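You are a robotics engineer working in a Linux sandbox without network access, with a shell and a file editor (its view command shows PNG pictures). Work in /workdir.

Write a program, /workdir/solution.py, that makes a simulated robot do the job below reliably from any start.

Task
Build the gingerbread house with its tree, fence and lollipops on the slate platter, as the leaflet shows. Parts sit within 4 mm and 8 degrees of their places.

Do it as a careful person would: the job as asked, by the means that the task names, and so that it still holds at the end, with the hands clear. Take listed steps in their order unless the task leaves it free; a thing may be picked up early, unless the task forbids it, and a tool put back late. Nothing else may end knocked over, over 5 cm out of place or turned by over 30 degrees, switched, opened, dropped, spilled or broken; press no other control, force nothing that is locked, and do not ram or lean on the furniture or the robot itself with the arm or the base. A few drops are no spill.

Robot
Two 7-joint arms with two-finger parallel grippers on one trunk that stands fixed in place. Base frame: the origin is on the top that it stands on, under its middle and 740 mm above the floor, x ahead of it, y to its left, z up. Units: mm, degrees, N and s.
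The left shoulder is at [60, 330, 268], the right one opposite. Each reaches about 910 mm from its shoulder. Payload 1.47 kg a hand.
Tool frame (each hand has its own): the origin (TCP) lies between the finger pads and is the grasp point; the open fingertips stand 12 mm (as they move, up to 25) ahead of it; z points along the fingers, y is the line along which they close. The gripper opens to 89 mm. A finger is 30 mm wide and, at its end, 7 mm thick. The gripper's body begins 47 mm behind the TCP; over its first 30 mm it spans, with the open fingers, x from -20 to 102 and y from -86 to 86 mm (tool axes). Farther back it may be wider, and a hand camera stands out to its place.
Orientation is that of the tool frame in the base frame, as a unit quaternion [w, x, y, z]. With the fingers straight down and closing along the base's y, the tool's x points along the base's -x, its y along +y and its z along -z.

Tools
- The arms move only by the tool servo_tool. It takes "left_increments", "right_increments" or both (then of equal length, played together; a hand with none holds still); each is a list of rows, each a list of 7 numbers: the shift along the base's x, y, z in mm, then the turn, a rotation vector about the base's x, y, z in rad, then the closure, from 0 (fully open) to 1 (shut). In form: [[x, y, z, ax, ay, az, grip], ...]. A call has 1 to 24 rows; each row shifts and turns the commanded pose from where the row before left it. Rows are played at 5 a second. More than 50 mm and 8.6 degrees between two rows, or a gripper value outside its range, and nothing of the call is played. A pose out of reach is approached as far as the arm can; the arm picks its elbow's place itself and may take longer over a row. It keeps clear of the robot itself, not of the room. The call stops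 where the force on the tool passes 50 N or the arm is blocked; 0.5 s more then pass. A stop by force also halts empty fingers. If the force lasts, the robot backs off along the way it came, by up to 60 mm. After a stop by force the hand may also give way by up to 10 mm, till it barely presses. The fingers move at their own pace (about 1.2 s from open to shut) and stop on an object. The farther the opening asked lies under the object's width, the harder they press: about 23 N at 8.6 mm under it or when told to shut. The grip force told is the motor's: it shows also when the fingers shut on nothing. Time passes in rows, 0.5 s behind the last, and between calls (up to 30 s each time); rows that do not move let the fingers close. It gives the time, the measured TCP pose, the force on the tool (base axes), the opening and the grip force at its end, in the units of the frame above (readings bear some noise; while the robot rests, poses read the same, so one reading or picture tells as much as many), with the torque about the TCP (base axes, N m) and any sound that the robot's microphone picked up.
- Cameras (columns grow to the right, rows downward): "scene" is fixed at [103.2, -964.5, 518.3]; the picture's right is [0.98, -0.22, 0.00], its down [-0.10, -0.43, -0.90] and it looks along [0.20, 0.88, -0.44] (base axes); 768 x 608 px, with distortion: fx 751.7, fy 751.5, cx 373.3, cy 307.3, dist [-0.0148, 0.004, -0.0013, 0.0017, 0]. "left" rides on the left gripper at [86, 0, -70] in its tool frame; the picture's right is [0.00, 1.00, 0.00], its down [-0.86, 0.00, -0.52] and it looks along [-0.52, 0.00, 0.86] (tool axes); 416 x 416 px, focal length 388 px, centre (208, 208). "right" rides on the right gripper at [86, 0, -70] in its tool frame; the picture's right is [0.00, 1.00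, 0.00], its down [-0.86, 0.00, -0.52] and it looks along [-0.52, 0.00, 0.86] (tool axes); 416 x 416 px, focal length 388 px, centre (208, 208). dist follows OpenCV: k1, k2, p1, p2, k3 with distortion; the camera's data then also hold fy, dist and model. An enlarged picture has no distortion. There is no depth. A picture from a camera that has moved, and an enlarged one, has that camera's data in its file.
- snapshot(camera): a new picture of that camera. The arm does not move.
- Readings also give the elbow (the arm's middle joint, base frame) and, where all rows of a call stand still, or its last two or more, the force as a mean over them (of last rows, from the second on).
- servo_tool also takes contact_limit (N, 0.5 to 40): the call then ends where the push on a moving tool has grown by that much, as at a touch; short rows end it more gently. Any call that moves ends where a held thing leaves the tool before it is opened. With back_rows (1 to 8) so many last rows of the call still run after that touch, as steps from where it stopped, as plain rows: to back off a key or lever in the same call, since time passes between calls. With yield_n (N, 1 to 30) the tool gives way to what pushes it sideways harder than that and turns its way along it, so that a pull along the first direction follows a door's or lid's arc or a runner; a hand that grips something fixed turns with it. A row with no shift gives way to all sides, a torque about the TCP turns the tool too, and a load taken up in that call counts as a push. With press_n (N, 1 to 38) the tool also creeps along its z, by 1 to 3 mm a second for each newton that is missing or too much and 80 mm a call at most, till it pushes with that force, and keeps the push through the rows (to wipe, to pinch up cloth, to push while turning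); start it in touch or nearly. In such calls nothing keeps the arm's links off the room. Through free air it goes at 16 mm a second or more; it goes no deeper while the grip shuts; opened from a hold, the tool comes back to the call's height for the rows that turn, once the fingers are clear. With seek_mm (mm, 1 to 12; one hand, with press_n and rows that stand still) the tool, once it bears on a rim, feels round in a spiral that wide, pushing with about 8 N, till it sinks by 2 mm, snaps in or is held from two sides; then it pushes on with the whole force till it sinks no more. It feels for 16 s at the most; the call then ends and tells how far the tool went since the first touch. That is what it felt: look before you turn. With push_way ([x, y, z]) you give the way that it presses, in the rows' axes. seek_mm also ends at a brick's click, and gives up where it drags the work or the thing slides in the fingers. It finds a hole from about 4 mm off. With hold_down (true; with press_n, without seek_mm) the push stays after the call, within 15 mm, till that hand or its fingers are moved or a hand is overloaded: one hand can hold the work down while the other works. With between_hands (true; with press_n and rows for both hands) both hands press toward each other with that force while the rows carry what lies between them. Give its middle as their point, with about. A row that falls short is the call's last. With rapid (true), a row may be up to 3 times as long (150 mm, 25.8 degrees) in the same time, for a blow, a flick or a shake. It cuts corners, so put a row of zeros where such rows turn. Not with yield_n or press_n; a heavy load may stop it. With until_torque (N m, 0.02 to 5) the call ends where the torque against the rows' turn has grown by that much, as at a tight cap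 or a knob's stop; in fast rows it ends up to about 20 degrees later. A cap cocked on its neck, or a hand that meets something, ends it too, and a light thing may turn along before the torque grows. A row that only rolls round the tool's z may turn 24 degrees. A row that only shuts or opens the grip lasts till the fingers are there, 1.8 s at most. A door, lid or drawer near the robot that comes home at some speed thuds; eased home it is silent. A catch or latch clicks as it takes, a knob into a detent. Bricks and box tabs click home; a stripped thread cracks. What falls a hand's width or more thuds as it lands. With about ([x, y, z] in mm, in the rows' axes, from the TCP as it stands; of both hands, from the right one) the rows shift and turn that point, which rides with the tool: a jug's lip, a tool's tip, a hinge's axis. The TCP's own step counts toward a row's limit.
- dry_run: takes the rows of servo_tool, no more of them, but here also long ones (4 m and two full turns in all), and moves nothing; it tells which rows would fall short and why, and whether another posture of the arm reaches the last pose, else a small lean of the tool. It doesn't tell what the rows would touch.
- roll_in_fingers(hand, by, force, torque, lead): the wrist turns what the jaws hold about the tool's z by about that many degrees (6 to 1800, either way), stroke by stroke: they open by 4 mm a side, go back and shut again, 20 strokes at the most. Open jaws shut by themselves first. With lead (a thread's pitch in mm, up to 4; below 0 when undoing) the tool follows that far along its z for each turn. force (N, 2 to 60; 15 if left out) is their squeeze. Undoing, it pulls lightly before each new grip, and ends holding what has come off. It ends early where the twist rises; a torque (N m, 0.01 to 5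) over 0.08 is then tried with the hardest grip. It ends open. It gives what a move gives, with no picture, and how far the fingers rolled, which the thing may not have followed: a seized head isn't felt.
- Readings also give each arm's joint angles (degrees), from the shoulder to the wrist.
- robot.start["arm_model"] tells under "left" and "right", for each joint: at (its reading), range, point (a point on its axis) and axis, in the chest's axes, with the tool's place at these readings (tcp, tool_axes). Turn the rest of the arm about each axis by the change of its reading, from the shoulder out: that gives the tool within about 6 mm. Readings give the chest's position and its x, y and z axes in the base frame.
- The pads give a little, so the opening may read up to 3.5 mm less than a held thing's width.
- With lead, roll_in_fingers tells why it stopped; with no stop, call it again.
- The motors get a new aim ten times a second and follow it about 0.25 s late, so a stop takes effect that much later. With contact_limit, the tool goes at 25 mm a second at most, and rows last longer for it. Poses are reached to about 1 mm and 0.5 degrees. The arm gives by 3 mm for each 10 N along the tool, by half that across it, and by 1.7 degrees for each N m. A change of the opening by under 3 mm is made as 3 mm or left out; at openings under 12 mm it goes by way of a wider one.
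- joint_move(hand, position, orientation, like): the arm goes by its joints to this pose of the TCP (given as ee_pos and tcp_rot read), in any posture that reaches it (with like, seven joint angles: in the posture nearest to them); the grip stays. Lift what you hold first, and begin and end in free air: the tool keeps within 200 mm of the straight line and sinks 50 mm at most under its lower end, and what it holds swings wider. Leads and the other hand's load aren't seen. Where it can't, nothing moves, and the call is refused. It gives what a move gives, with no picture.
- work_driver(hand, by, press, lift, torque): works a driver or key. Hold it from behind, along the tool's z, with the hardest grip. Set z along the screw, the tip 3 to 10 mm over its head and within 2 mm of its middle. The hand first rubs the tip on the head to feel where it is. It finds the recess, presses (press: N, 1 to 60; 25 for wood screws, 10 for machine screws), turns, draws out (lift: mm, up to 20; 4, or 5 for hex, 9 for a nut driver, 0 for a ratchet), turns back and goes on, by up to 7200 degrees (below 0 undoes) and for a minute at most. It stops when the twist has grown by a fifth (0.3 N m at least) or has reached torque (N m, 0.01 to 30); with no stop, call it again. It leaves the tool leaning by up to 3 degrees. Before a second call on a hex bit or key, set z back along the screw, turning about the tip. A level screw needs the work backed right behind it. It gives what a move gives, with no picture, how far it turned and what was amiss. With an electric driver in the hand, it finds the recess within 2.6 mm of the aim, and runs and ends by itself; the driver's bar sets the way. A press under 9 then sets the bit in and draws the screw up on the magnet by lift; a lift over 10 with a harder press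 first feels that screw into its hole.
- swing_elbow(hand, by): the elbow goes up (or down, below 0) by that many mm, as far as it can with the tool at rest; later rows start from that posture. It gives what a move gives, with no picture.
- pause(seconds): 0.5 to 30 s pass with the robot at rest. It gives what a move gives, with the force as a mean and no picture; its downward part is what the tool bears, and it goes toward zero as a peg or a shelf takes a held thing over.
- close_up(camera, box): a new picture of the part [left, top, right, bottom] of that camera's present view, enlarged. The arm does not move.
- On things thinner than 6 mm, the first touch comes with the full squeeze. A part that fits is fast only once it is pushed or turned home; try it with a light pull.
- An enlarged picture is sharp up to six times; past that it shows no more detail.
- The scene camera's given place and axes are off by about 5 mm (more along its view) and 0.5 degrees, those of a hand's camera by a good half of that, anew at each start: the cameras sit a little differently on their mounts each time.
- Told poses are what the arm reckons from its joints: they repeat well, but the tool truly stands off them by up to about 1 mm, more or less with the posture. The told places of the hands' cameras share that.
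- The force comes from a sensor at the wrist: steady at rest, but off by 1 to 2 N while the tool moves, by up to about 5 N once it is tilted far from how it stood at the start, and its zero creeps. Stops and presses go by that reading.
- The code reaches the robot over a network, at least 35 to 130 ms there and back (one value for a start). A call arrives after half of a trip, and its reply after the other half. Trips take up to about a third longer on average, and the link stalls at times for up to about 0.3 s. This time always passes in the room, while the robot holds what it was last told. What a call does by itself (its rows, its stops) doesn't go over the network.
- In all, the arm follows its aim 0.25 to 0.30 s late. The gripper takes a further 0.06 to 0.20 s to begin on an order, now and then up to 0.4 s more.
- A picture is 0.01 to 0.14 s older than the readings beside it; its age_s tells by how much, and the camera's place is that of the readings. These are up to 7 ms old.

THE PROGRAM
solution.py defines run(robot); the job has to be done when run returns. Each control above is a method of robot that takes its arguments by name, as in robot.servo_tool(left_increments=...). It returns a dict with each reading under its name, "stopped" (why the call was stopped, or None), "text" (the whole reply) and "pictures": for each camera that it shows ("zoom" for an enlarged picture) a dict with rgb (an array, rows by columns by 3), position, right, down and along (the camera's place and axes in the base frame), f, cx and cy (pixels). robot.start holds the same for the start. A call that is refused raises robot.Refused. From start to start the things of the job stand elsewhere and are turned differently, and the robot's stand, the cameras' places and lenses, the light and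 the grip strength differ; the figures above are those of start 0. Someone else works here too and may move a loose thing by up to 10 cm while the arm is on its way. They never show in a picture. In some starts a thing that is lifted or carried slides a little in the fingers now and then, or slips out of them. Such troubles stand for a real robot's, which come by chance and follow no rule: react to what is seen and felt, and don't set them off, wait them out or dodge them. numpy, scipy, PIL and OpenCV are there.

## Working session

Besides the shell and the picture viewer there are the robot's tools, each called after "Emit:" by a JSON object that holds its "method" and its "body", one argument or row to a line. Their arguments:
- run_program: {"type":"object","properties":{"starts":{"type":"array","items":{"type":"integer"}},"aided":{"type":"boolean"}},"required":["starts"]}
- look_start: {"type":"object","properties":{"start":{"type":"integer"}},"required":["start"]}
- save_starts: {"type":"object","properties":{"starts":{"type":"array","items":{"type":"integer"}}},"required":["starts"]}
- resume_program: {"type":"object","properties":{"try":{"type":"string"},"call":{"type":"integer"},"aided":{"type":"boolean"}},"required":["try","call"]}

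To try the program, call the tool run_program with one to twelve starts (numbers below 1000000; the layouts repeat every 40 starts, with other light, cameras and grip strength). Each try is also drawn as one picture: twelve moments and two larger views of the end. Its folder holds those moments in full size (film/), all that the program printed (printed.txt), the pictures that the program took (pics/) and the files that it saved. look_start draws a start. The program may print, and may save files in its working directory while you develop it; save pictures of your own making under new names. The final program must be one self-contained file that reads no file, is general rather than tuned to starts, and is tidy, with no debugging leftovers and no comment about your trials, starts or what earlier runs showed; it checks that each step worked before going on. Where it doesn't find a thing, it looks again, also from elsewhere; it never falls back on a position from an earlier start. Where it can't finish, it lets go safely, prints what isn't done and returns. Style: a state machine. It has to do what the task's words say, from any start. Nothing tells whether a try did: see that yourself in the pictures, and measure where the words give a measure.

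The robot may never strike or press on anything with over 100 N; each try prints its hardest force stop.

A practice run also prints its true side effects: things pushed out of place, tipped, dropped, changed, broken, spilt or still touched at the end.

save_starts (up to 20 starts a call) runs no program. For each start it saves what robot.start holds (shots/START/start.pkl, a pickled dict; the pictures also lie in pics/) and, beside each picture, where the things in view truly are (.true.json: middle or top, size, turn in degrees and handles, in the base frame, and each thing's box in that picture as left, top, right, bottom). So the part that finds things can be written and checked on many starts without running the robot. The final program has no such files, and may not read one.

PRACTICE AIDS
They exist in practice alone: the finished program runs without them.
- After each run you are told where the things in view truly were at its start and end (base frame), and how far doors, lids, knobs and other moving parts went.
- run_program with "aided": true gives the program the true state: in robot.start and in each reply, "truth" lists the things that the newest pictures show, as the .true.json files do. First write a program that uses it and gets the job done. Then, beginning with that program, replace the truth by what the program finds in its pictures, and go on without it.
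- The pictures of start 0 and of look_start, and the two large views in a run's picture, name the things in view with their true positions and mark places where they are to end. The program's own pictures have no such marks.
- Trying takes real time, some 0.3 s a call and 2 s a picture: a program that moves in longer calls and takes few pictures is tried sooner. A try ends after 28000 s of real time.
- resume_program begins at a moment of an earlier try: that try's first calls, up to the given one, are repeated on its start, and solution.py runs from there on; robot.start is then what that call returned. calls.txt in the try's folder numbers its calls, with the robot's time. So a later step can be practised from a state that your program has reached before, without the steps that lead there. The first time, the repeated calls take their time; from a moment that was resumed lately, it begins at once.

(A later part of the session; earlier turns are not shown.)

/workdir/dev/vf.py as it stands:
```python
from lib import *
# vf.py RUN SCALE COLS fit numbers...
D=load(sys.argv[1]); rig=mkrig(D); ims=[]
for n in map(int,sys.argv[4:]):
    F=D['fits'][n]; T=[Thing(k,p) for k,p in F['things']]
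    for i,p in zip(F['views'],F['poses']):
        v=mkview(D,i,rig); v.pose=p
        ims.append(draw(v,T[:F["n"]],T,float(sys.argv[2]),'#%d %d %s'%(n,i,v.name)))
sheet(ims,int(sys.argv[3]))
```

```bash
cd /workdir/dev; cat src/08_find.py | sed -n 45,256p
```

```text
def shades_at(view, points):
    """The shades that a view shows at points, and which of the points it frames."""
    pixels = view.project(points)
    column, row = np.moveaxis(np.clip(pixels + 0.5, 0, PICTURE_SIZE - 1).astype(int), -1, 0)
    return view.shades[:, row, column], view.frames(pixels)


def marked_spots(views, pattern, region, known):
    """The spots of a grid that show the pattern's colour where no known thing accounts for it."""
    grid = np.mgrid[tuple(slice(low, high, pattern.width) for low, high in zip(*region))].reshape(2, -1).T
    points = np.column_stack([grid, np.full(len(grid), pattern.mark[2])])
    votes, chances = np.zeros((2, len(grid)))
    for view in views:
        shade, framed = shades_at(view, points)
        shown = framed & (boundary(pattern.colour, shade, view.table) > 0.3)
        marks, eye = np.flatnonzero(shown), view.pose[:3, 3]
        alike = [thing for thing in known if pattern.colour in thing.model.edges or thing.kind == "leaflet"]
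        taken = strikes(np.tile(eye, (len(marks), 1)), unit(points[marks] - eye), np.full(len(marks), 2e3), alike)
        votes[marks[~taken]] += 1
        chances += framed
    return grid[(votes > 0) & (votes >= chances / 3)]


def guesses(views, pattern, region, known, count):
    """The likeliest distinct (score, pose) guesses for a pattern."""
    spots = marked_spots(views, pattern, region, known)
    spot, turning = np.divmod(np.arange(len(spots) * len(pattern.headings)), len(pattern.headings))
    turns = spin(Z, np.radians(pattern.headings))
    for stride, kept in ((12, 20000), (5, 2500), (1, 2500)):
        scores = np.zeros(len(spot))
        for colour, pairs in pattern.probes.items():
            turned = np.einsum("hij,pkj->hpki", turns, pairs[::stride]).astype(np.float32)
            total, framed = np.zeros((2, len(spot)))
            for view in views:
                rows = np.flatnonzero(view.frames(view.project(np.insert(spots, 2, 0, axis=1)), -60)[spot])
                for part in np.array_split(rows, len(rows) // 20000 + 1):
                    shade, seen = shades_at(view, turned[turning[part]] + np.insert(spots[spot[part]], 2, 0, axis=1)[:, None, None])
                    inner, outer, seen = shade[..., 0], shade[..., 1], seen.all(-1)
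                    total[part] += (seen * (boundary(colour, inner, outer) + boundary(colour, inner, view.table))).mean(1)
                    framed[part] += seen.mean(1)
            scores += total / (2 * framed + 0.5) / len(pattern.probes)
        best = np.argsort(-scores)[:kept]
        spot, turning, scores = spot[best], turning[best], scores[best]
    found = []
    while len(spot) and len(found) < count:
        found.append((scores[0], pattern.pose(spots[spot[0]], pattern.headings[turning[0]])))
        apart = np.linalg.norm(spots[spot] - spots[spot[0]], axis=1) > 4 * pattern.width
        apart |= np.cos(np.radians(pattern.headings[turning] - pattern.headings[turning[0]])) < 0.95
        spot, turning, scores = spot[apart], turning[apart], scores[apart]
    return found


def find(views, patterns, known, region=TABLE, tries=4):
    """The things of the pattern that fits the views best, or None."""
    options = [(score, pattern, pose) for pattern in patterns
               for score, pose in guesses(views, pattern, region, known, tries)]
    options.sort(key=lambda option: -option[0])
    fitted = [pattern.settle(views, pose, known) for _, pattern, pose in options[:tries]]
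    return max([(GOOD_MATCH, None), *fitted], key=lambda result: result[0])[1]


def platter_pattern():
    return Pattern([("platter", np.eye(4))], "slate", (0, -35, SLATE_TOP), 8.0)


def leaflet_pattern():
    """The leaflet, facing the robot to within 40 degrees."""
    return Pattern([("leaflet", turn(Z, -40) @ turn(Y, LEAFLET_LEAN))], "paper", (5, -4, 10), 8.0, circle=80)


def rack_pattern(kind, riders):
    return Pattern([(kind, np.eye(4)), *riders], "wood", (0, 0, RACK_FLOOR), 4.0)


def lying(kind):
    """The pose of a part that lies on the table."""
    if kind == "candy stick":
        return shift(z=6) @ turn(Y, 90)
    if kind == "lollipop":
        return shift(z=BALL_RADIUS) @ turn(Y, 80)
    return shift(z=Biscuit.HALF_THICKNESS) @ FLAT


def lying_pattern(kind, support=0.0):
    """A part as it lies on a level support of this height."""
    members = [(kind, shift(z=support) @ lying(kind))]
    if kind == "roof":
        return Pattern(members, "gumdrop", (0, 0, support + 14), circle=180)
    if kind == "candy stick":
        return Pattern(members, "candy", (8, 0, support + 10), 2.5)
    if kind == "lollipop":
        return Pattern(members, "candy", (0, 0, support + BALL_RADIUS), 2.5, doubt=Doubt((8, 8, 0.5), (4, 4, 10)))
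    return Pattern(members, "biscuit", (15, -12, support + 6))



# ----------------------------------------------------------------------------- finding fallen parts


class Stains:
    """Where the views show a part's colour that no known thing accounts for."""

    CELL = 4

    def __init__(self, views, kind, known):
        self.views, self.maps = views, []
        self.colour = "biscuit" if "biscuit" in MODELS[kind].edges else "candy"
        screens = [thing for thing in known if thing.kind in KIT or thing.kind == "trunk"]
        leaflets = [thing for thing in known if thing.kind == "leaflet"]
        cells = PICTURE_SIZE // self.CELL
        pixels = (np.mgrid[:cells, :cells].T.reshape(-1, 2) + 0.5) * self.CELL - 0.5
        icing = cv2.getStructuringElement(cv2.MORPH_ELLIPSE, (11, 11) if self.colour == "biscuit" else (3, 3))
        for view in views:
            eye, rays = view.pose[:3, 3], apply(view.pose, 800 * np.insert((pixels - view.centre) / view.f, 2, 1, axis=1))
            taken, printed = (cv2.resize(cv2.dilate(mask.reshape(cells, cells).astype(np.uint8), np.ones((3, 3))),
                                         (PICTURE_SIZE, PICTURE_SIZE), interpolation=cv2.INTER_NEAREST)
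                              for mask in (hidden(eye, rays, screens + view.fingers, view.robot),
                                           hidden(eye, rays, leaflets, view.robot)))
            stained = boundary(self.colour, view.shades, view.table).astype(np.float32)
            stained = cv2.morphologyEx(cv2.medianBlur(stained, 3), cv2.MORPH_CLOSE, icing)
            self.maps.append(cv2.GaussianBlur(np.where(taken, 0.3 * stained - 0.3, (2 - 0.6 * printed) * stained - 1), (0, 0), 1.0))

    def votes(self, points, normals=None):
        """For each point, the mean over the views that frame it: from 1, stained, to -1, surely not.

        Given the normals of rows of points in a plane, a view counts less the more edge-on it sees them.
        """
        total, count = np.zeros((2, *points.shape[:-1]), np.float32)
        for view, stains in zip(self.views, self.maps):
            pixels = view.project(points)
            column, row = np.moveaxis(np.clip(pixels + 0.5, 0, PICTURE_SIZE - 1).astype(int), -1, 0)
            framed = view.frames(pixels)
            facing = 1 if normals is None else 0.2 + np.abs(dot(normals, unit(points[:, 0] - view.pose[:3, 3])))[:, None]
            total += facing * framed * stains[row, column]
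            count += framed
        return total / (count + 0.3)

    def seeds(self, region, height):
        """The points of a region, up to a height, where the part may be."""
        grid = np.mgrid[(*(slice(low, high, 5.0) for low, high in zip(*region)), slice(4, height, 5.0))]
        points = grid.reshape(3, -1).T
        return points[self.votes(points) > 0.3]


def breed_poses(stains, model, seeds, count):
    """Distinct poses, evolved from random ones at the seeds, in which a model best fills the stains."""
    random = np.random.default_rng(0)
    body = model.filling(stains.colour, 48)
    middle = body.mean(0)

    def merit(turns, centres):
        points = (body - middle) @ turns.transpose(0, 2, 1) + centres[:, None]
        votes = stains.votes(points, turns[:, :, 1] if stains.colour == "biscuit" else None)
        return votes.mean(1) + 0.1 * np.minimum(points[..., 2].min(1), 0)

    size = 16000
    tilts = Rotation.from_rotvec(random.normal(size=(size, 3)) * random.choice([0.1, 0.4, 1.5], (size, 1)))
    turns = spin(Z, random.uniform(0, 2 * np.pi, size)) @ tilts.as_matrix() @ spin(X, random.choice([-1, 0, 1], size) * np.pi / 2)
    centres = random.choice(seeds, size) - dot(turns, random.choice(body - middle, size)[:, None]) / 2
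    merits = merit(turns, centres)
    for scale, kept in zip(np.geomspace(1, 0.12, 18), np.geomspace(400, 60, 18).astype(int)):
        best = np.argsort(-merits)[:kept]
        steps = scale * random.normal(size=(2, 10, kept, 3)) * np.minimum(np.arange(10), 1)[:, None, None]
        turns = Rotation.from_rotvec(0.2 * steps[0].reshape(-1, 3)).as_matrix() @ np.tile(turns[best], (10, 1, 1))
        centres = (centres[best] + 5 * steps[1]).reshape(-1, 3)
        merits = merit(turns, centres)
        winners = merits.reshape(10, kept).argmax(0) * kept + np.arange(kept)
        turns, centres, merits = turns[winners], centres[winners], merits[winners]
    poses = []
    for i in np.argsort(-merits):
        pose = frame(turns[i], centres[i] - turns[i] @ middle)
        cloud = apply(pose, body)
        if len(poses) < count and all(model.distance(apply(inverse(other), cloud)).max() > 4 for other in poses):
            poses.append(pose)
    return poses


def lay_flat(views, part, known):
    """Where a part seems to lie on the bare table, fits it as lying exactly so."""
    if "biscuit" not in part.model.edges:
        part.pose = z_along(part.pose[:3, 2], part.pose[:3, 3])
    elif part.pose[2, 1] < 0 and part.kind != "roof":
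        part.pose = part.pose @ turn(Z, 180)
    flat = lying(part.kind)
    flat = shift(*part.pose[:2, 3]) @ turn(Z, bearing(part.pose[:3, 2]) - bearing(flat[:3, 2])) @ flat
    distance, angle = gap(flat, part.pose)
    if distance < 3.5 and angle < 4.5:
        part.pose = flat
        Fit(views, {part: RESTING}, known, 3.0)


def find_fallen(views, kind, known, region):
    """A part in whatever pose it came to rest in within a region, or None."""
    stains = Stains(views, kind, known)
    seeds = stains.seeds(region, 130)
    if not len(seeds):
        return None
    best, most = None, GOOD_MATCH
    flips = look_alikes(kind)
    for pose in (pose @ flip for pose in breed_poses(stains, MODELS[kind], seeds, 10 // len(flips)) for flip in flips):
        part = Thing(kind, pose)
        if kind == "lollipop":
            ways = unit(np.random.default_rng(0).normal(size=(3000, 3)))
            aim_stem(views, part, ways[pose[2, 3] + STEM_LENGTH * ways[:, 2] > -4], known)
        for reach in (6.0, 3.0):
            fit = Fit(views, {part: Doubt(4, 6, centre=part.middle)}, known, reach)
        if fit.match[part] > most and fit.seen[part] > 60 and lowest(place_spheres(part.pose, part.model.spheres())) > -3:
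            best, most = part, fit.match[part]
    if best is not None:
        lay_flat(views, best, known)
    return best
```

```bash
cd /workdir/dev; sed -n 90,115p ../runs/047_start17/notes.txt | cut -c1-200; cat t20.py; sed -n 190,222p ../runs/047_start28/notes.txt | cut -c1-200
```

```text
 344  717 == candy stick left cost 0.4 width 12 
 349  727    fit#45 [84] candy s m0.78/236 [-1.3 -0.8  0. ] [ 0.1 -0.1  0.7] 
 352  735 pick open 11.7 squeeze 4.3 cpu 0
 355  743    INJECTED DROP at [ 278.7 -152.6   47.9] fall 41
 356  744 PRINT candy stick: the part has left the fingers
 373  773    fit#46 [85, 86, 87, 88] P m0.96/1826 [0.5 0.1] 
 373  773    fit#47 [85, 86, 87, 88] wall ra m0.95/217 [ 1.6  0.2 -0. ] [-0. -0.  0.] 
 373  773    fit#48 [85, 86, 87, 88] garden  m0.93/387 [ 0.6  0.1 -0.1] [ 0.  -0.  -0.2] 
 373  773    fallen#49 candy stick None cpu 2
 396  820 search  cpu 9
 396  820 nudge  cpu 15
 396  820 PRINT candy stick: no part is in sight and in reach
 409  880 REFUSED joint_move it found no way there; nothing moved
 413  886    fit#50 [95, 96, 97, 98] P m0.94/1135 [0.3 0.5] 
 413  886    fit#51 [95, 96, 97, 98] wall ra m0.90/80 [-0.3 -0.8 -0. ] [-0. -0.  0.] 
 413  886    fit#52 [95, 96, 97, 98] garden  m0.87/356 [ 0.4  1.  -0.1] [ 0.  -0.  -0.1] 
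 413  886 search  cpu 17
 413  886 PRINT candy stick: no part is in sight and in reach
 428  918    fit#53 [99, 100, 101, 102] P m0.92/976 [0.2 0.4] 
 428  918    fit#54 [99, 100, 101, 102] wall ra m0.00/0 [0. 0. 0.] [0. 0. 0.] 
 428  918    fit#55 [99, 100, 101, 102] garden  m0.91/323 [ 0.1  1.6 -0.1] [ 0.  -0.  -0.2] 
 428  918    TRUTH off 4 gingerbread back gable [420.0, -69.0, 56.0] tilt 0
 428  918 nudge  cpu 9
 428  918 PRINT candy stick: no part is in sight and in reach
 448  972    fit#56 [103, 104, 105, 106] P m0.93/1144 [-0.3 -0.2] 
 448  972    fit#57 [103, 104, 105, 106] wall ra m0.89/81 [-0.3 -0.7 -0. ] [-0. -0.  0.] 
from lib import *
D=load(sys.argv[1]); rig=mkrig(D); ims=[]
for i in map(int,sys.argv[3:]):
    v=mkview(D,i,rig); ims.append(draw(v,[],[],1,'%d %s %s'%(i,v.arm.side,v.name)))
sheet(ims,int(sys.argv[2]))
 643 1172 == right lollipop right cost 4.7 width 19 RELAY
 650 1213    fit#91 [148] lollipo m0.82/95 [1.  0.1 0. ] [-0.   0.  -0.2] 
 652 1218 pick open 29.2 squeeze 0.0 cpu 0
 652 1218 PRINT right lollipop: the fingers did not get to the part
 670 1256    fit#92 [149, 150, 151, 152] P m0.93/1011 [0.4 0.8] 
 670 1256    fit#93 [149, 150, 151, 152] wall ra m0.89/192 [ 1.6  0.3 -0. ] [-0.   0.   0.1] 
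 670 1256    fit#94 [149, 150, 151, 152] garden  m0.88/253 [-0.7 -0.3  0. ] [ 0.   0.  -0.1] 
 670 1256 search  cpu 12
 670 1256 choose  cpu 35
 670 1256 == right lollipop right cost 4.7 width 19 RELAY
 674 1290    fit#95 [153] lollipo m0.87/95 [ 0.8  0.1 -0. ] [ 0.  -0.   0.5] 
 676 1296 pick open 29.2 squeeze 0.0 cpu 0
 676 1296 PRINT right lollipop: the fingers did not get to the part
 694 1327    fit#96 [154, 155, 156, 157] P m0.89/863 [-0.1 -0.2] 
 694 1327    fit#97 [154, 155, 156, 157] wall ra m0.58/16 [-0.4  0.3 -0. ] [ 0.  0. -0.] 
 694 1327    fit#98 [154, 155, 156, 157] garden  m0.83/319 [-0.6 -0.1  0. ] [ 0.  -0.   0.2] 
 694 1327 choose  cpu 27
 694 1327 nudge  cpu 15
 694 1327 PRINT right lollipop: no part is in sight and in reach
 707 1377    fit#99 [158, 159, 160, 161] P m0.90/956 [0.2 0.2] 
 707 1377    fit#100 [158, 159, 160, 161] wall ra m0.70/34 [-0.  -0.1 -0. ] [ 0. -0.  0.] 
 707 1377    fit#101 [158, 159, 160, 161] garden  m0.89/272 [-0.4  0.4 -0. ] [ 0.  -0.  -0.2] 
 707 1377 choose  cpu 35
 707 1377 == right lollipop right cost 4.9 width 19 RELAY
 711 1412    fit#102 [162] lollipo m0.88/95 [ 0.5  0.3 -0. ] [ 0.1 -0.   0.6] 
 713 1418 pick open 29.2 squeeze 0.2 cpu 0
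 713 1418 PRINT right lollipop: the fingers did not get to the part
 732 1454    fit#103 [163, 164, 165, 166] P m0.93/1019 [-0.1  0. ] 
 732 1454    fit#104 [163, 164, 165, 166] wall ra m0.85/189 [ 1.1 -0.2 -0. ] [-0.   0.   0.1] 
 732 1454    fit#105 [163, 164, 165, 166] garden  m0.86/253 [ 0.8 -0.5  0. ] [ 0.   0.  -0.1] 
 732 1454 search  cpu 10
 732 1454 choose  cpu 33
 732 1454 == right lollipop right cost 4.6 width 19 RELAY
```

```bash
cd /workdir/dev; cat t16.py; python3 t16.py 047_start28 647 653 right | cut -c1-330; python3 t16.py 047_start28 675 677 right | cut -c1-330; python3 t20.py 047_start17 3 91 92 95 96 97 98; cat src/09_plan.py | sed -n 1,284p
```

```text
from lib import *
import pickle,sys
np.set_printoptions(precision=1,suppress=True,linewidth=200)
D=pickle.load(open('/workdir/runs/%s/log.pkl'%sys.argv[1],'rb'))
a,b=int(sys.argv[2]),int(sys.argv[3])
for i in range(a,b):
    n,arg,r=D['calls'][i]
    if isinstance(r,str): print(i,n,r); continue
    side=arg.get('hand') or ('left' if 'left_increments' in arg else 'right' if 'right_increments' in arg else arg.get('camera') or sys.argv[4])
    w,x,y,z=r.get(side+'_tcp_rot',[1,0,0,0]); R=Rotation.from_quat([x,y,z,w]).as_matrix()
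    print(i,n,side,r.get('time'),r.get(side+'_ee_pos'),'z',np.round(R[:,2],2).tolist(),'y',np.round(R[:,1],2).tolist(),'F',r.get(side+'_contact_force'),r.get(side+'_width'),r.get(side+'_finger_force'),r.get('stopped'),[l for l in r.get('text','').split('\n') if 'sound' in l.lower() or 'heard' in l.lower()])
for l in []:
    if a-8<=l['call']<=b+3:
        print(l['call'],l['name'],[(t['name'],t.get('middle') or t.get('top'),t.get('tilt')) for t in l['truth'] or [] if 'lolli' in t['name']],[(p[:3,3],p[:3,2]*100) for k,p,s in l['things'] if k=='lollipop'])
647 joint_move right 1211.3 [190.1, -417.2, 90.8] z [-0.36, 0.36, -0.86] y [-0.71, -0.71, 0.0] F [0.3, -0.7, 2.0] 29.2 0.1 None []
648 pause right 1212.6 [190.3, -417.3, 91.0] z [-0.36, 0.35, -0.87] y [-0.71, -0.71, 0.0] F [0.0, -0.6, 1.4] 29.2 0.1 None []
649 snapshot right None None z [0.0, 0.0, 1.0] y [0.0, 1.0, 0.0] F None None None None []
650 servo_tool right 1213.5 [185.7, -412.2, 78.4] z [-0.35, 0.36, -0.87] y [-0.71, -0.71, -0.0] F [-0.1, -0.3, 1.5] 29.2 0.1 None []
651 servo_tool right 1218.4 [170.4, -394.2, 37.2] z [-0.35, 0.35, -0.87] y [-0.71, -0.71, 0.0] F [-0.5, -0.4, 2.9] 29.2 0.0 stopped in row 22 (right hand): the force on the tool changed by as much as was asked; the commanded pose now lies on the row's line, as far along as the tool got []
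652 servo_tool right 1219.5 [170.4, -394.2, 37.2] z [-0.35, 0.35, -0.87] y [-0.71, -0.71, 0.0] F [-0.2, -0.4, 1.6] 37.2 0.1 None []
675 servo_tool right 1295.7 [170.9, -394.8, 37.4] z [-0.36, 0.35, -0.87] y [-0.7, -0.71, 0.01] F [-0.3, -0.4, 1.8] 29.2 0.0 stopped in row 21 (right hand): the force on the tool changed by as much as was asked; the commanded pose now lies on the row's line, as far along as the tool got []
676 servo_tool right 1296.8 [170.9, -394.9, 37.3] z [-0.36, 0.35, -0.87] y [-0.7, -0.71, 0.01] F [-0.3, -0.5, 1.1] 37.2 0.1 None []
# ----------------------------------------------------------------------------- grasps

APPROACH = 70.0
STANDOFF = 15.0
NUDGE = 45.0


class Grasp:
    """A pose of the shut tool in a part's frame, the part's width between the fingers and how much less they are asked for."""

    def __init__(self, tool, width, cost=0.0, clearance=12.0, bite=1.9):
        self.tool, self.width, self.cost, self.bite = tool, width, cost, bite
        self.opening = min(width + clearance, FULL_OPENING)


def pinch(tips, width):
    """The tool pose whose fingertips' middle has the given pose."""
    return tips @ shift(z=-tip_reach(width))


def grasps(thing):
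    """The usual ways to take a part so that it can be put in its place."""
    if thing.kind == "roof":
        return [Grasp(pinch(turn(Y, a) @ shift(y=4.5 + abs(lean) / 3.9) @ turn(X, 90) @ turn(Y, lean), 16), 16,
                      0.1 * (a % 90 > 0) + abs(lean) / 8, 16)
                for a in range(0, 360, 30) for lean in (0, -12, 12, -22, 22)]
    if thing.kind == "candy stick":
        return [Grasp(pinch(turn(Y, 90) @ shift(z=3.0 - abs(lean) / 8) @ turn(Y, lean) @ turn(X, roll) @ flip, 12), 12,
                      abs(lean) / 12 + abs(roll) / 8)
                for lean in (0, -20, 20) for roll in (0, -10, 10) for flip in FLIPS]
    if thing.kind == "lollipop":
        found = []
        sides = likenesses(thing.kind)[::3] if thing.pose[2, 2] > 0.5 else [np.eye(4)]
        for side, lean, flip in itertools.product(sides, (0, 22, 30, 38, 46), FLIPS):
            tips = side @ turn(Y, 100 + lean) @ shift(lean / 4.6, 0, 6.0 - lean / 30)
            found.append(Grasp(pinch(tips @ flip, 19), 2 * BALL_RADIUS, (lean / 46) ** 2, 15))
        return found
    return face_grasps(thing, [0], [0], (22, 17, 14))


def face_grasps(thing, leans=range(-45, 46, 15), offsets=range(-42, 43, 14), depths=(22, 16)):
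    """Grasps by a biscuit's faces, from above it or leaning in its plane, beside its middle by the offsets."""
    body, found = thing.model.filling("biscuit", 1500), []
    area = np.prod((thing.model.high - thing.model.low)[::2]) / len(body)
    for lean, offset, depth in itertools.product(leans, offsets, depths):
        way = shift(z=thing.model.high[2] / 2) @ turn(Y, 180 + lean) @ shift(offset)
        across, _, along = apply(inverse(way), body).T
        along = along[np.abs(across) < 15]
        if len(along) and (along < along.min() + depth).sum() * area > 140:
            cost = (22 - depth) / 12 + abs(lean) / 30 + abs(offset) / 25
            found += [Grasp(pinch(way @ shift(z=along.min() + depth) @ flip, 6), 6, cost) for flip in FLIPS]
    return found


def edge_grasps(thing):
    """Grasps by opposite edges of a biscuit, from the face that is up."""
    corners = np.insert(thing.model.solids[0].outline, 1, 0, axis=1)
    rim = np.vstack([[a, *along_line(a, b, 1.0)] for a, b in zip(corners, np.roll(corners, -1, axis=0))])
    middle, found = thing.model.filling("biscuit", 500).mean(0) * Z, []
    for angle, offset in itertools.product(range(0, 360, 18), range(-60, 61, 6)):
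        way = shift(*middle) @ turn(Y, angle) @ turn(X, np.copysign(90, thing.pose[2, 1])) @ shift(offset)
        across, along, _ = apply(inverse(way), rim).T
        between, beside = np.abs(across) < 14.5, np.abs(across) < 17.5
        if between.sum() < 20:
            continue
        low, high = along[between].min(), along[between].max()
        touches = [across[between & (np.abs(along - end) < 0.4)] for end in (low, high)]
        first, last = max(map(min, touches)), min(map(max, touches))
        steepness = max(low - along[beside].min(), along[beside].max() - high)
        if 20 < high - low < 78 and last - first > -3 and steepness < 1.4:
            lever = max(first + offset, -last - offset, 0)
            for depth in (6.0, 2.2, 1.0):
                tips = way @ shift(0, (low + high) / 2, depth)
                cost = lever / 15 + ramp(last - first, 12, 0) + ramp(depth, 3, 1)
                found.append(Grasp(pinch(tips, high - low), high - low, cost, 10, 4.5))
    return found


def loose_grasps(thing):
    """The ways to take a part that is only to be handed over or laid down elsewhere."""
    found = []
    if "biscuit" in thing.model.edges:
        return edge_grasps(thing) + face_grasps(thing, range(0, 360, 30), depths=[16])
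    if thing.kind == "lollipop":
        leans = [(0, 0), (0, 9), (15, 3.3), (15, 9), (30, 6.5), (30, 9.5), (42, 9.5), (55, 9.5)]
        for azimuth, (lean, offset), side, roll in itertools.product(range(0, 360, 15), leans, (-1, 1), (0, -12, 12, -21, 21)):
            tips = shift(*thing.pose[:3, 3]) @ turn(Z, azimuth) @ turn(Y, 180 + side * lean) @ turn(X, roll) \
                @ shift(side * offset, 0, 6.0 - lean / 30 - abs(roll) / 7)
            cost = abs(dot(tips[:3, 1], thing.pose[:3, 2])) + offset / 10 + abs(roll) / 8
            found.append(Grasp(inverse(thing.pose) @ pinch(tips, 19), 2 * BALL_RADIUS, cost, 10 - abs(roll) / 7))
        for grip, lean, depth, flip in itertools.product((24, 17, 11), (0, -15), (3.5, 1.5, 0), FLIPS):
            tips = z_along(thing.pose[:3, 2] * (X + Y), apply(thing.pose, (grip - STEM_LENGTH) * Z)) @ turn(Y, 90 + lean)
            found.append(Grasp(inverse(thing.pose) @ pinch(tips @ shift(15, 0, depth + 1) @ flip, 4.5), 4.5, 4 - grip / 12 - depth / 4, 6))
        return found
    if thing.kind == "candy stick":
        for end, lean, roll, flip in itertools.product((-56, 56), (0, -25, 25), (0, -22, 22, -34, 34), FLIPS):
            tips = turn(Y, 90) @ shift(x=end * 47 / 56) @ turn(X, roll) @ turn(Y, lean) @ shift(end * 9 / 56, 0, 3.0) @ flip
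            found.append(Grasp(pinch(tips, 12), 12, 2 + abs(lean) / 20 + abs(roll) / 20, 8))
    return grasps(thing) + found


def likenesses(kind):
    """The turns that leave a part as it is."""
    if kind == "roof":
        return [np.eye(4), turn(Y, 180)]
    if kind == "candy stick":
        return [turn(Z, roll) @ turn(X, flip) for roll in (0, -25, 25) for flip in (0, 180)]
    return [turn(Z, a) for a in range(0, 360, 20 if kind == "lollipop" else 180)]


def misfit(thing, goal):
    """By how many mm and degrees a part is off a goal."""
    if thing.kind == "lollipop":
        return gap(thing.pose, goal)[0], angle_between(thing.pose[:3, 2], goal[:3, 2])
    distance = np.linalg.norm(thing.middle - Thing(thing.kind, goal).middle)
    if thing.kind == "candy stick":
        return distance, min(angle_between(thing.pose[:3, 2], s * goal[:3, 2]) for s in (-1, 1))
    return distance, min(gap(thing.pose, goal @ likeness)[1] for likeness in likenesses(thing.kind))


def in_place(part, goal, strict=False):
    """A lollipop is judged by its ball, which tells its lean better than the thin stem does."""
    distance, angle = misfit(part, goal)
    reach, lean = (4.6, 12) if part.kind == "lollipop" else (4.0, 7)
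    return distance < (3.3 if strict else reach) and angle < lean


# ----------------------------------------------------------------------------- plans

MEETING_SPOTS = np.array(list(itertools.product((200, 260, 330, 400), (-240, -160, -80, 0, 80), (80, 120, 180))), float)


class Landing:
    """A pose on a base (or on the table) to which a part is let down from a height."""

    def __init__(self, kind, pose, height, base=None, cost=0.0):
        self.ghost, self.height, self.cost = Thing(kind, pose, base), height, cost

    @property
    def way(self):
        return -self.ghost.pose[:3, 1] if self.ghost.kind == "roof" and self.ghost.base else -Z

    def above(self, height):
        return moved(self.ghost.pose, -height * self.way)


class Transfer:
    """One arm's plan to take a part and let it down at a landing, or to hold it up for the next Transfer."""

    def __init__(self, cost, arm, part, grasp, landing, pick_posture, place_posture, then=None):
        self.cost, self.arm, self.part, self.grasp, self.landing = cost, arm, part, grasp, landing
        self.pick_posture, self.place_posture, self.then = pick_posture, place_posture, then


def lean_cost(tool):
    lean = angle_between(tool[:3, 2], -Z)
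    return (lean / 50) ** 2 if lean < 70 else np.inf


def plan_pick(rig, arm, part, grasp, things):
    """The cost of taking a part and the posture to begin at, or None. After two fumbles, a nudge is due."""
    if rig.holder and rig.holder.held is part:
        return (0.0, None) if arm.held is part else None
    tool, known = part.pose @ grasp.tool, [thing for thing in things if thing.kind != "clutter"]
    reach = part.fumbles % 3 < 2 and plan_reach(arm, [tool @ shift(z=-APPROACH), tool], grasp.opening, known,
                                                rig.other_volume(arm, True))
    if not reach:
        return None
    hand = place_spheres(tool, hand_spheres(grasp.opening))
    room = min((thing.distance(hand[:, :3]) - hand[:, 3]).min() for thing in things if thing is not part)
    return reach[0] + (0.4 + 2 * part.fumbles) * ramp(room, 6, 0) + 3 * ramp(room, 0, -12), reach[1]


def plan_place(rig, arm, grasp, landing, things):
    """The cost of letting a part down and the posture to begin at, or None."""
    tools = [landing.above(height) @ grasp.tool for height in (landing.height + STANDOFF, 0)]
    return plan_reach(arm, tools, grasp.width + 8, things, rig.other_volume(arm, True))


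def plan_transfer(rig, part, options, landings, things):
    """The cheapest Transfer of a part, with one of the grasps, to one of the landings; or None."""
    rest = [t for t in things if t is not part]
    best, limit = None, np.inf
    for grasp, arm in itertools.product(sorted(options, key=lambda g: g.cost), rig.arms.values()):
        costs = [grasp.cost + landing.cost + lean_cost(landing.ghost.pose @ grasp.tool) for landing in landings]
        pick = min(costs, default=np.inf) < limit and plan_pick(rig, arm, part, grasp, things)
        for landing, cost in zip(landings, costs):
            place = pick and cost + pick[0] < limit and plan_place(rig, arm, grasp, landing, rest)
            if place and cost + pick[0] + place[0] < limit:
                best = Transfer(cost + pick[0] + place[0], arm, part, grasp, landing, pick[1], place[1])
                limit = best.cost - 0.05
    return best


def plan_relay(rig, part, options, spots, landings, things):
    """The cheapest Transfer of a part to a spot on the table from which it can go to a landing; or None."""
    rest, stops = [t for t in things if t is not part], []
    for spot, degrees in itertools.product(spots, range(0, 360, 60)):
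        pose = shift(*spot) @ turn(Z, degrees) @ lying(part.kind)
        ghost = Thing(part.kind, pose)
        onward = plan_transfer(rig, ghost, grasps(ghost), landings, rest + [ghost])
        if onward:
            stops.append((onward.cost, pose))
    rolls = likenesses(part.kind) if part.kind == "candy stick" else [np.eye(4)]
    stops = [Landing(part.kind, pose @ roll, 12, cost=cost)
             for cost, pose in sorted(stops, key=lambda stop: stop[0])[:12] for roll in rolls]
    return plan_transfer(rig, part, options, stops, things)


def plan_rest(rig, part, options, spots, things):
    """A Transfer, with one of the grasps, that puts a part on the table just as it hangs from the hand; or None."""
    for grasp in sorted(options, key=lambda g: g.cost):
        hanging = POINTING_DOWN @ inverse(grasp.tool)
        low = min(lowest(place_spheres(hanging, part.model.spheres())),
                  lowest(place_spheres(POINTING_DOWN, hand_spheres(grasp.width + 8))) - 1)
        stops = [Landing(part.kind, shift(*spot, -low) @ turn(Z, degrees) @ hanging, 12)
                 for spot, degrees in itertools.product(spots, range(0, 360, 60))]
        plan = plan_transfer(rig, part, [grasp], stops, things)
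        if plan:
            return plan
    return None


def present_grasp(arm):
    return Grasp(inverse(arm.grip), arm.opening + 0.4)


def hands_gap(given, taken):
    """The least gap between two hands at a part while one comes and the other goes, and while either is away."""
    giver, taker = (np.array([place_spheres(grasp.tool @ shift(z=-back), hand_spheres(grasp.opening))
                              for back in (0, 15, 35, APPROACH)]) for grasp in (given, taken))
    gaps = np.array([sphere_gap(taker, giver[0]), sphere_gap(giver, taker[0])])
    return gaps.min(), gaps[:, -1].min()


def plan_meeting(rig, giver, part, given, taken, things):
    """The part's pose and the giver's and the taker's posture for a hand-over in the air, low over bare table; or None."""
    taker, options = rig.other(giver), []
    between = z_along(given.tool[:3, 2] - taken.tool[:3, 2], (given.tool + taken.tool)[:3, 3] / 2)
    for spot, degrees, roll in itertools.product(MEETING_SPOTS, (0, -30, 30), range(0, 360, 30)):
        pose = z_along(heading(bearing(taker.shoulder - giver.shoulder) + degrees), spot) @ turn(Z, roll) @ inverse(between)
        rising = max((pose @ grasp.tool)[2, 2] for grasp in (given, taken))
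        if rising < 0.2:
            options.append((spot[2] / 60 + 4 * rising + abs(degrees) / 60 + np.linalg.norm(spot - part.middle) / 300, pose))
    below = np.array([(*pose[:2, 3], 35) for _, pose in options])
    costs = [cost for cost, _ in options] + 3 * ramp(np.min([thing.distance(below) for thing in things], axis=0), 90, 20)
    for _, pose in (options[i] for i in np.argsort(costs)):
        if room_gap(place_spheres(pose, part.model.spheres()), things).min() > 25:
            give, take = ([pose @ grasp.tool @ shift(z=-APPROACH), pose @ grasp.tool] for grasp in (given, taken))
            if min(hand_slack(tools[0], 40, things)[1] for tools in (give, take)) > 15:
                offer = plan_reach(giver, give[::-1], given.opening, things, rig.other_volume(giver, True))
                fetch = offer and plan_reach(taker, take, taken.opening, things, giver.volume(posture=offer[1]))
                if fetch and offer[0] + fetch[0] < 6:
                    return pose, offer[1], fetch[1]
    return None


def plan_handover(rig, part, options, landings, things):
    """The cheapest Transfer of a biscuit, with one of the grasps, to the other hand and so to a landing; or None."""
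    rest, pairs = [t for t in things if t is not part], []
    for giver in rig.arms.values():
        taker = rig.other(giver)
        picks = [(grasp, plan_pick(rig, giver, part, grasp, things)) for grasp in options]
        picks = sorted([(grasp.cost + pick[0], grasp, pick[1]) for grasp, pick in picks if pick], key=lambda p: p[0])
        for taken in (grasps(part) if part.kind == "roof" else face_grasps(part, depths=[20])) if picks else []:
            fitting = []
            for cost, given, posture in picks[:40]:
                near, apart = hands_gap(given, taken)
                if near > 8 and apart > 46:
                    fitting.append((cost + 2 * ramp(near, 25, 8), given, posture))
            places = [(plan_place(rig, taker, taken, landing, rest), landing) for landing in landings if fitting]
            for (place, landing), (cost, given, posture) in itertools.product(places, fitting):
                if place:
                    onward = Transfer(taken.cost + place[0], taker, part, taken, landing, None, place[1])
                    pairs.append(Transfer(cost + onward.cost, giver, part, given, None, posture, None, onward))
    for plan in sorted(pairs, key=lambda pair: pair.cost)[:12]:
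        meeting = plan_meeting(rig, plan.arm, part, plan.grasp, plan.then.grasp, rest)
        if meeting:
            pose, plan.place_posture, plan.then.pick_posture = meeting
            plan.landing = Landing(part.kind, pose, 0)
            return plan
    return None
```

View /workdir/dev/m1.png

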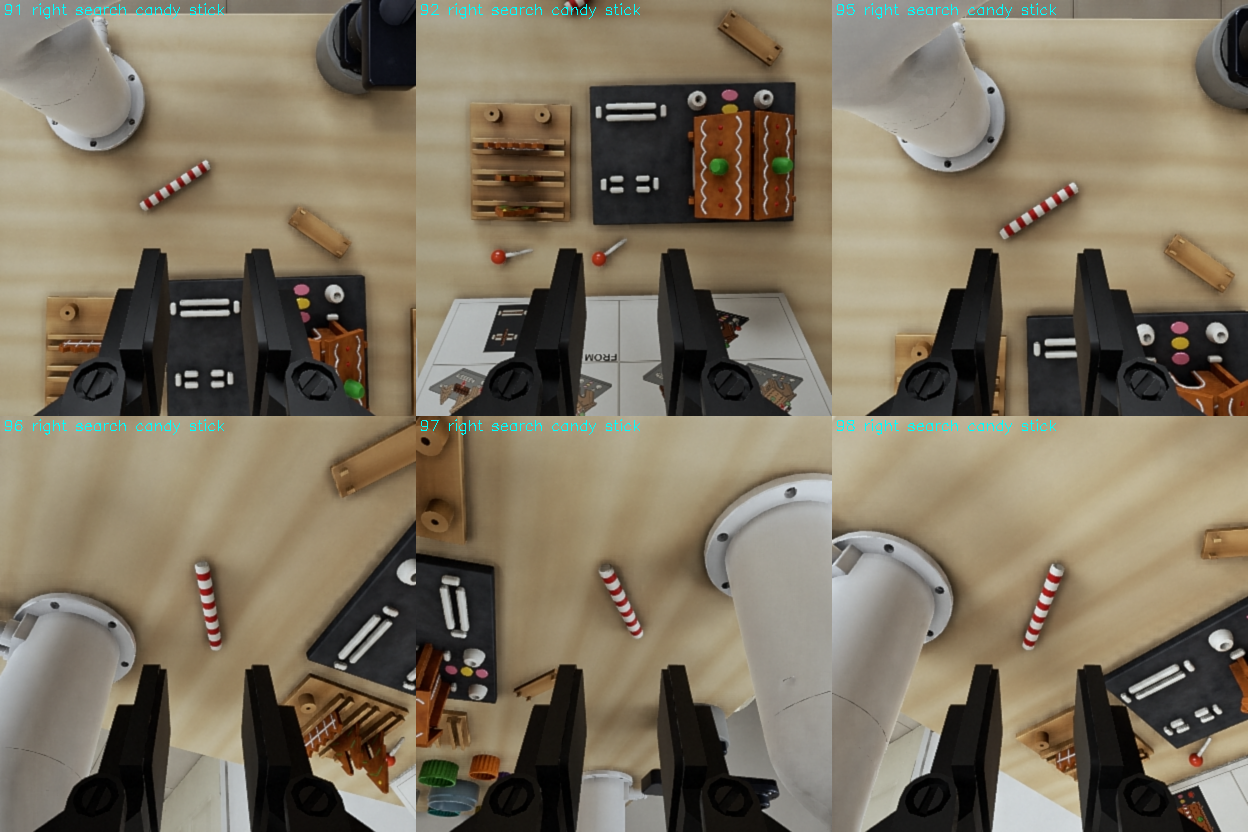

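```bash
cd /workdir/dev; cat src/03_arm.py | sed -n 1,75p; python3 vf.py 047_start28 2.0 2 91 95
```

```text
# ----------------------------------------------------------------------------- the arms

FULL_OPENING = 89.0
TALLEST_THING = 110.0
POINTING_DOWN = turn(Y, 180)
CAMERA_MOUNT = shift(86, 0, -70) @ turn(Y, -31.2) @ turn(Z, 90)


def tip_reach(opening):
    """How far the fingertips stand ahead of the TCP."""
    return np.sqrt(55.0 ** 2 - (opening / 2 - 8.5) ** 2) - 30.05


def hand_spheres(opening):
    """Spheres (x, y, z, radius) in the tool frame that fill the hand; the fingers come first."""
    half, tip = opening / 2, tip_reach(opening)
    rows = []
    for s in (-1, 1):
        rows += [(x, s * (half + 3.5), tip - z, 3.5) for x in (-11.5, -4, 4, 11.5) for z in (3.5, 10.5)]
        rows += [(x, s * (half + 6.5), tip - z, 6.5) for x in (-8.5, 0, 8.5) for z in (18, 28, 38)]
    for s in (-1, 1):
        rows += [(x, s * (half + y), tip - z, 8) for x in (-7, 7) for y, z in ((10, 45), (24, 60))]
        rows += [(0, s * (0.8 * half + 43), -45 - 0.4 * half, 12)]
        rows += [(0, s * 27, -67, 26), (0, s * 22, -100, 31), (0, s * 12, -132, 38)]
    rows += [(0, 0, -67, 26), (0, 0, -170, 43), (0, 0, -210, 43), (0, 0, -250, 45)]
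    rows += [(-46, 0, -103, 25), (62, 0, -107, 10), (93, 0, -82, 23)]
    return np.array(rows, float)


FINGER_SPHERES, HAND_SPHERES = 34, len(hand_spheres(FULL_OPENING))


def place_spheres(pose, spheres):
    return np.column_stack([apply(pose, spheres[:, :3]), spheres[:, 3]])


def lowest(spheres):
    return (spheres[..., 2] - spheres[..., 3]).min(-1)


def sphere_gap(a, b):
    """The least gap between two sets of spheres, for each leading index of a."""
    d = np.linalg.norm(a[..., :, None, :3] - b[..., None, :, :3], axis=-1)
    return (d - a[..., :, None, 3] - b[..., None, :, 3]).min((-1, -2))


class Arm:
    """Kinematics and state of one arm."""

    def __init__(self, start, side):
        model = start["arm_model"][side]
        chest = frame(np.array(start["chest axes"]).T, start["chest position"])
        self.side = side
        self.zero = np.array(model["at"], float)
        self.limits = np.array(model["range"], float)
        self.limits[1, 0] = -75            # the upper arm is not to lean far back
        self.limits[5, 0] = 8              # nor the wrist to straighten and flip over
        self.points = apply(chest, model["point"])
        self.axes = unit(np.array(model["axis"]) @ chest[:3, :3].T)
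        self.rest = chest @ frame(Rotation.from_matrix(np.array(model["tool_axes"]).T).as_matrix(), model["tcp"])
        self.shoulder = self.points[0]
        shoulder, _, top, elbow, wrist = self.points[:5]
        back = self.axes[4] * np.sign(dot(self.axes[4], elbow - wrist))
        self.body = [(1, shoulder + s * 40 * self.axes[1], 54) for s in (-1, 1)]
        self.body += [(2, shoulder + (top - shoulder) * k, 56) for k in (0.25, 0.5, 0.75)]
        self.body += [(2, elbow + s * 35 * self.axes[3], 54) for s in (-1, 1)]
        self.body += [(3, wrist + back * d, r) for d, r in ((310, 52), (240, 50), (170, 46), (100, 46))]
        self.body += [(4, wrist + s * 25 * self.axes[5], 46) for s in (-1, 1)]
        self.column = np.array([(*shoulder[:2], z, 54) for z in range(0, 270, 30)], float)
        self.correction = np.eye(4)        # the true camera in the frame of the told one
        self.calibrated = False
        self.cast = np.zeros(3)            # what the camera and the light add to all shades
        self.closure = 0.0
        self.floor = TALLEST_THING + 20    # the hand travels over this height, where it can
        self.shunned = []                  # postures that led to trouble
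```

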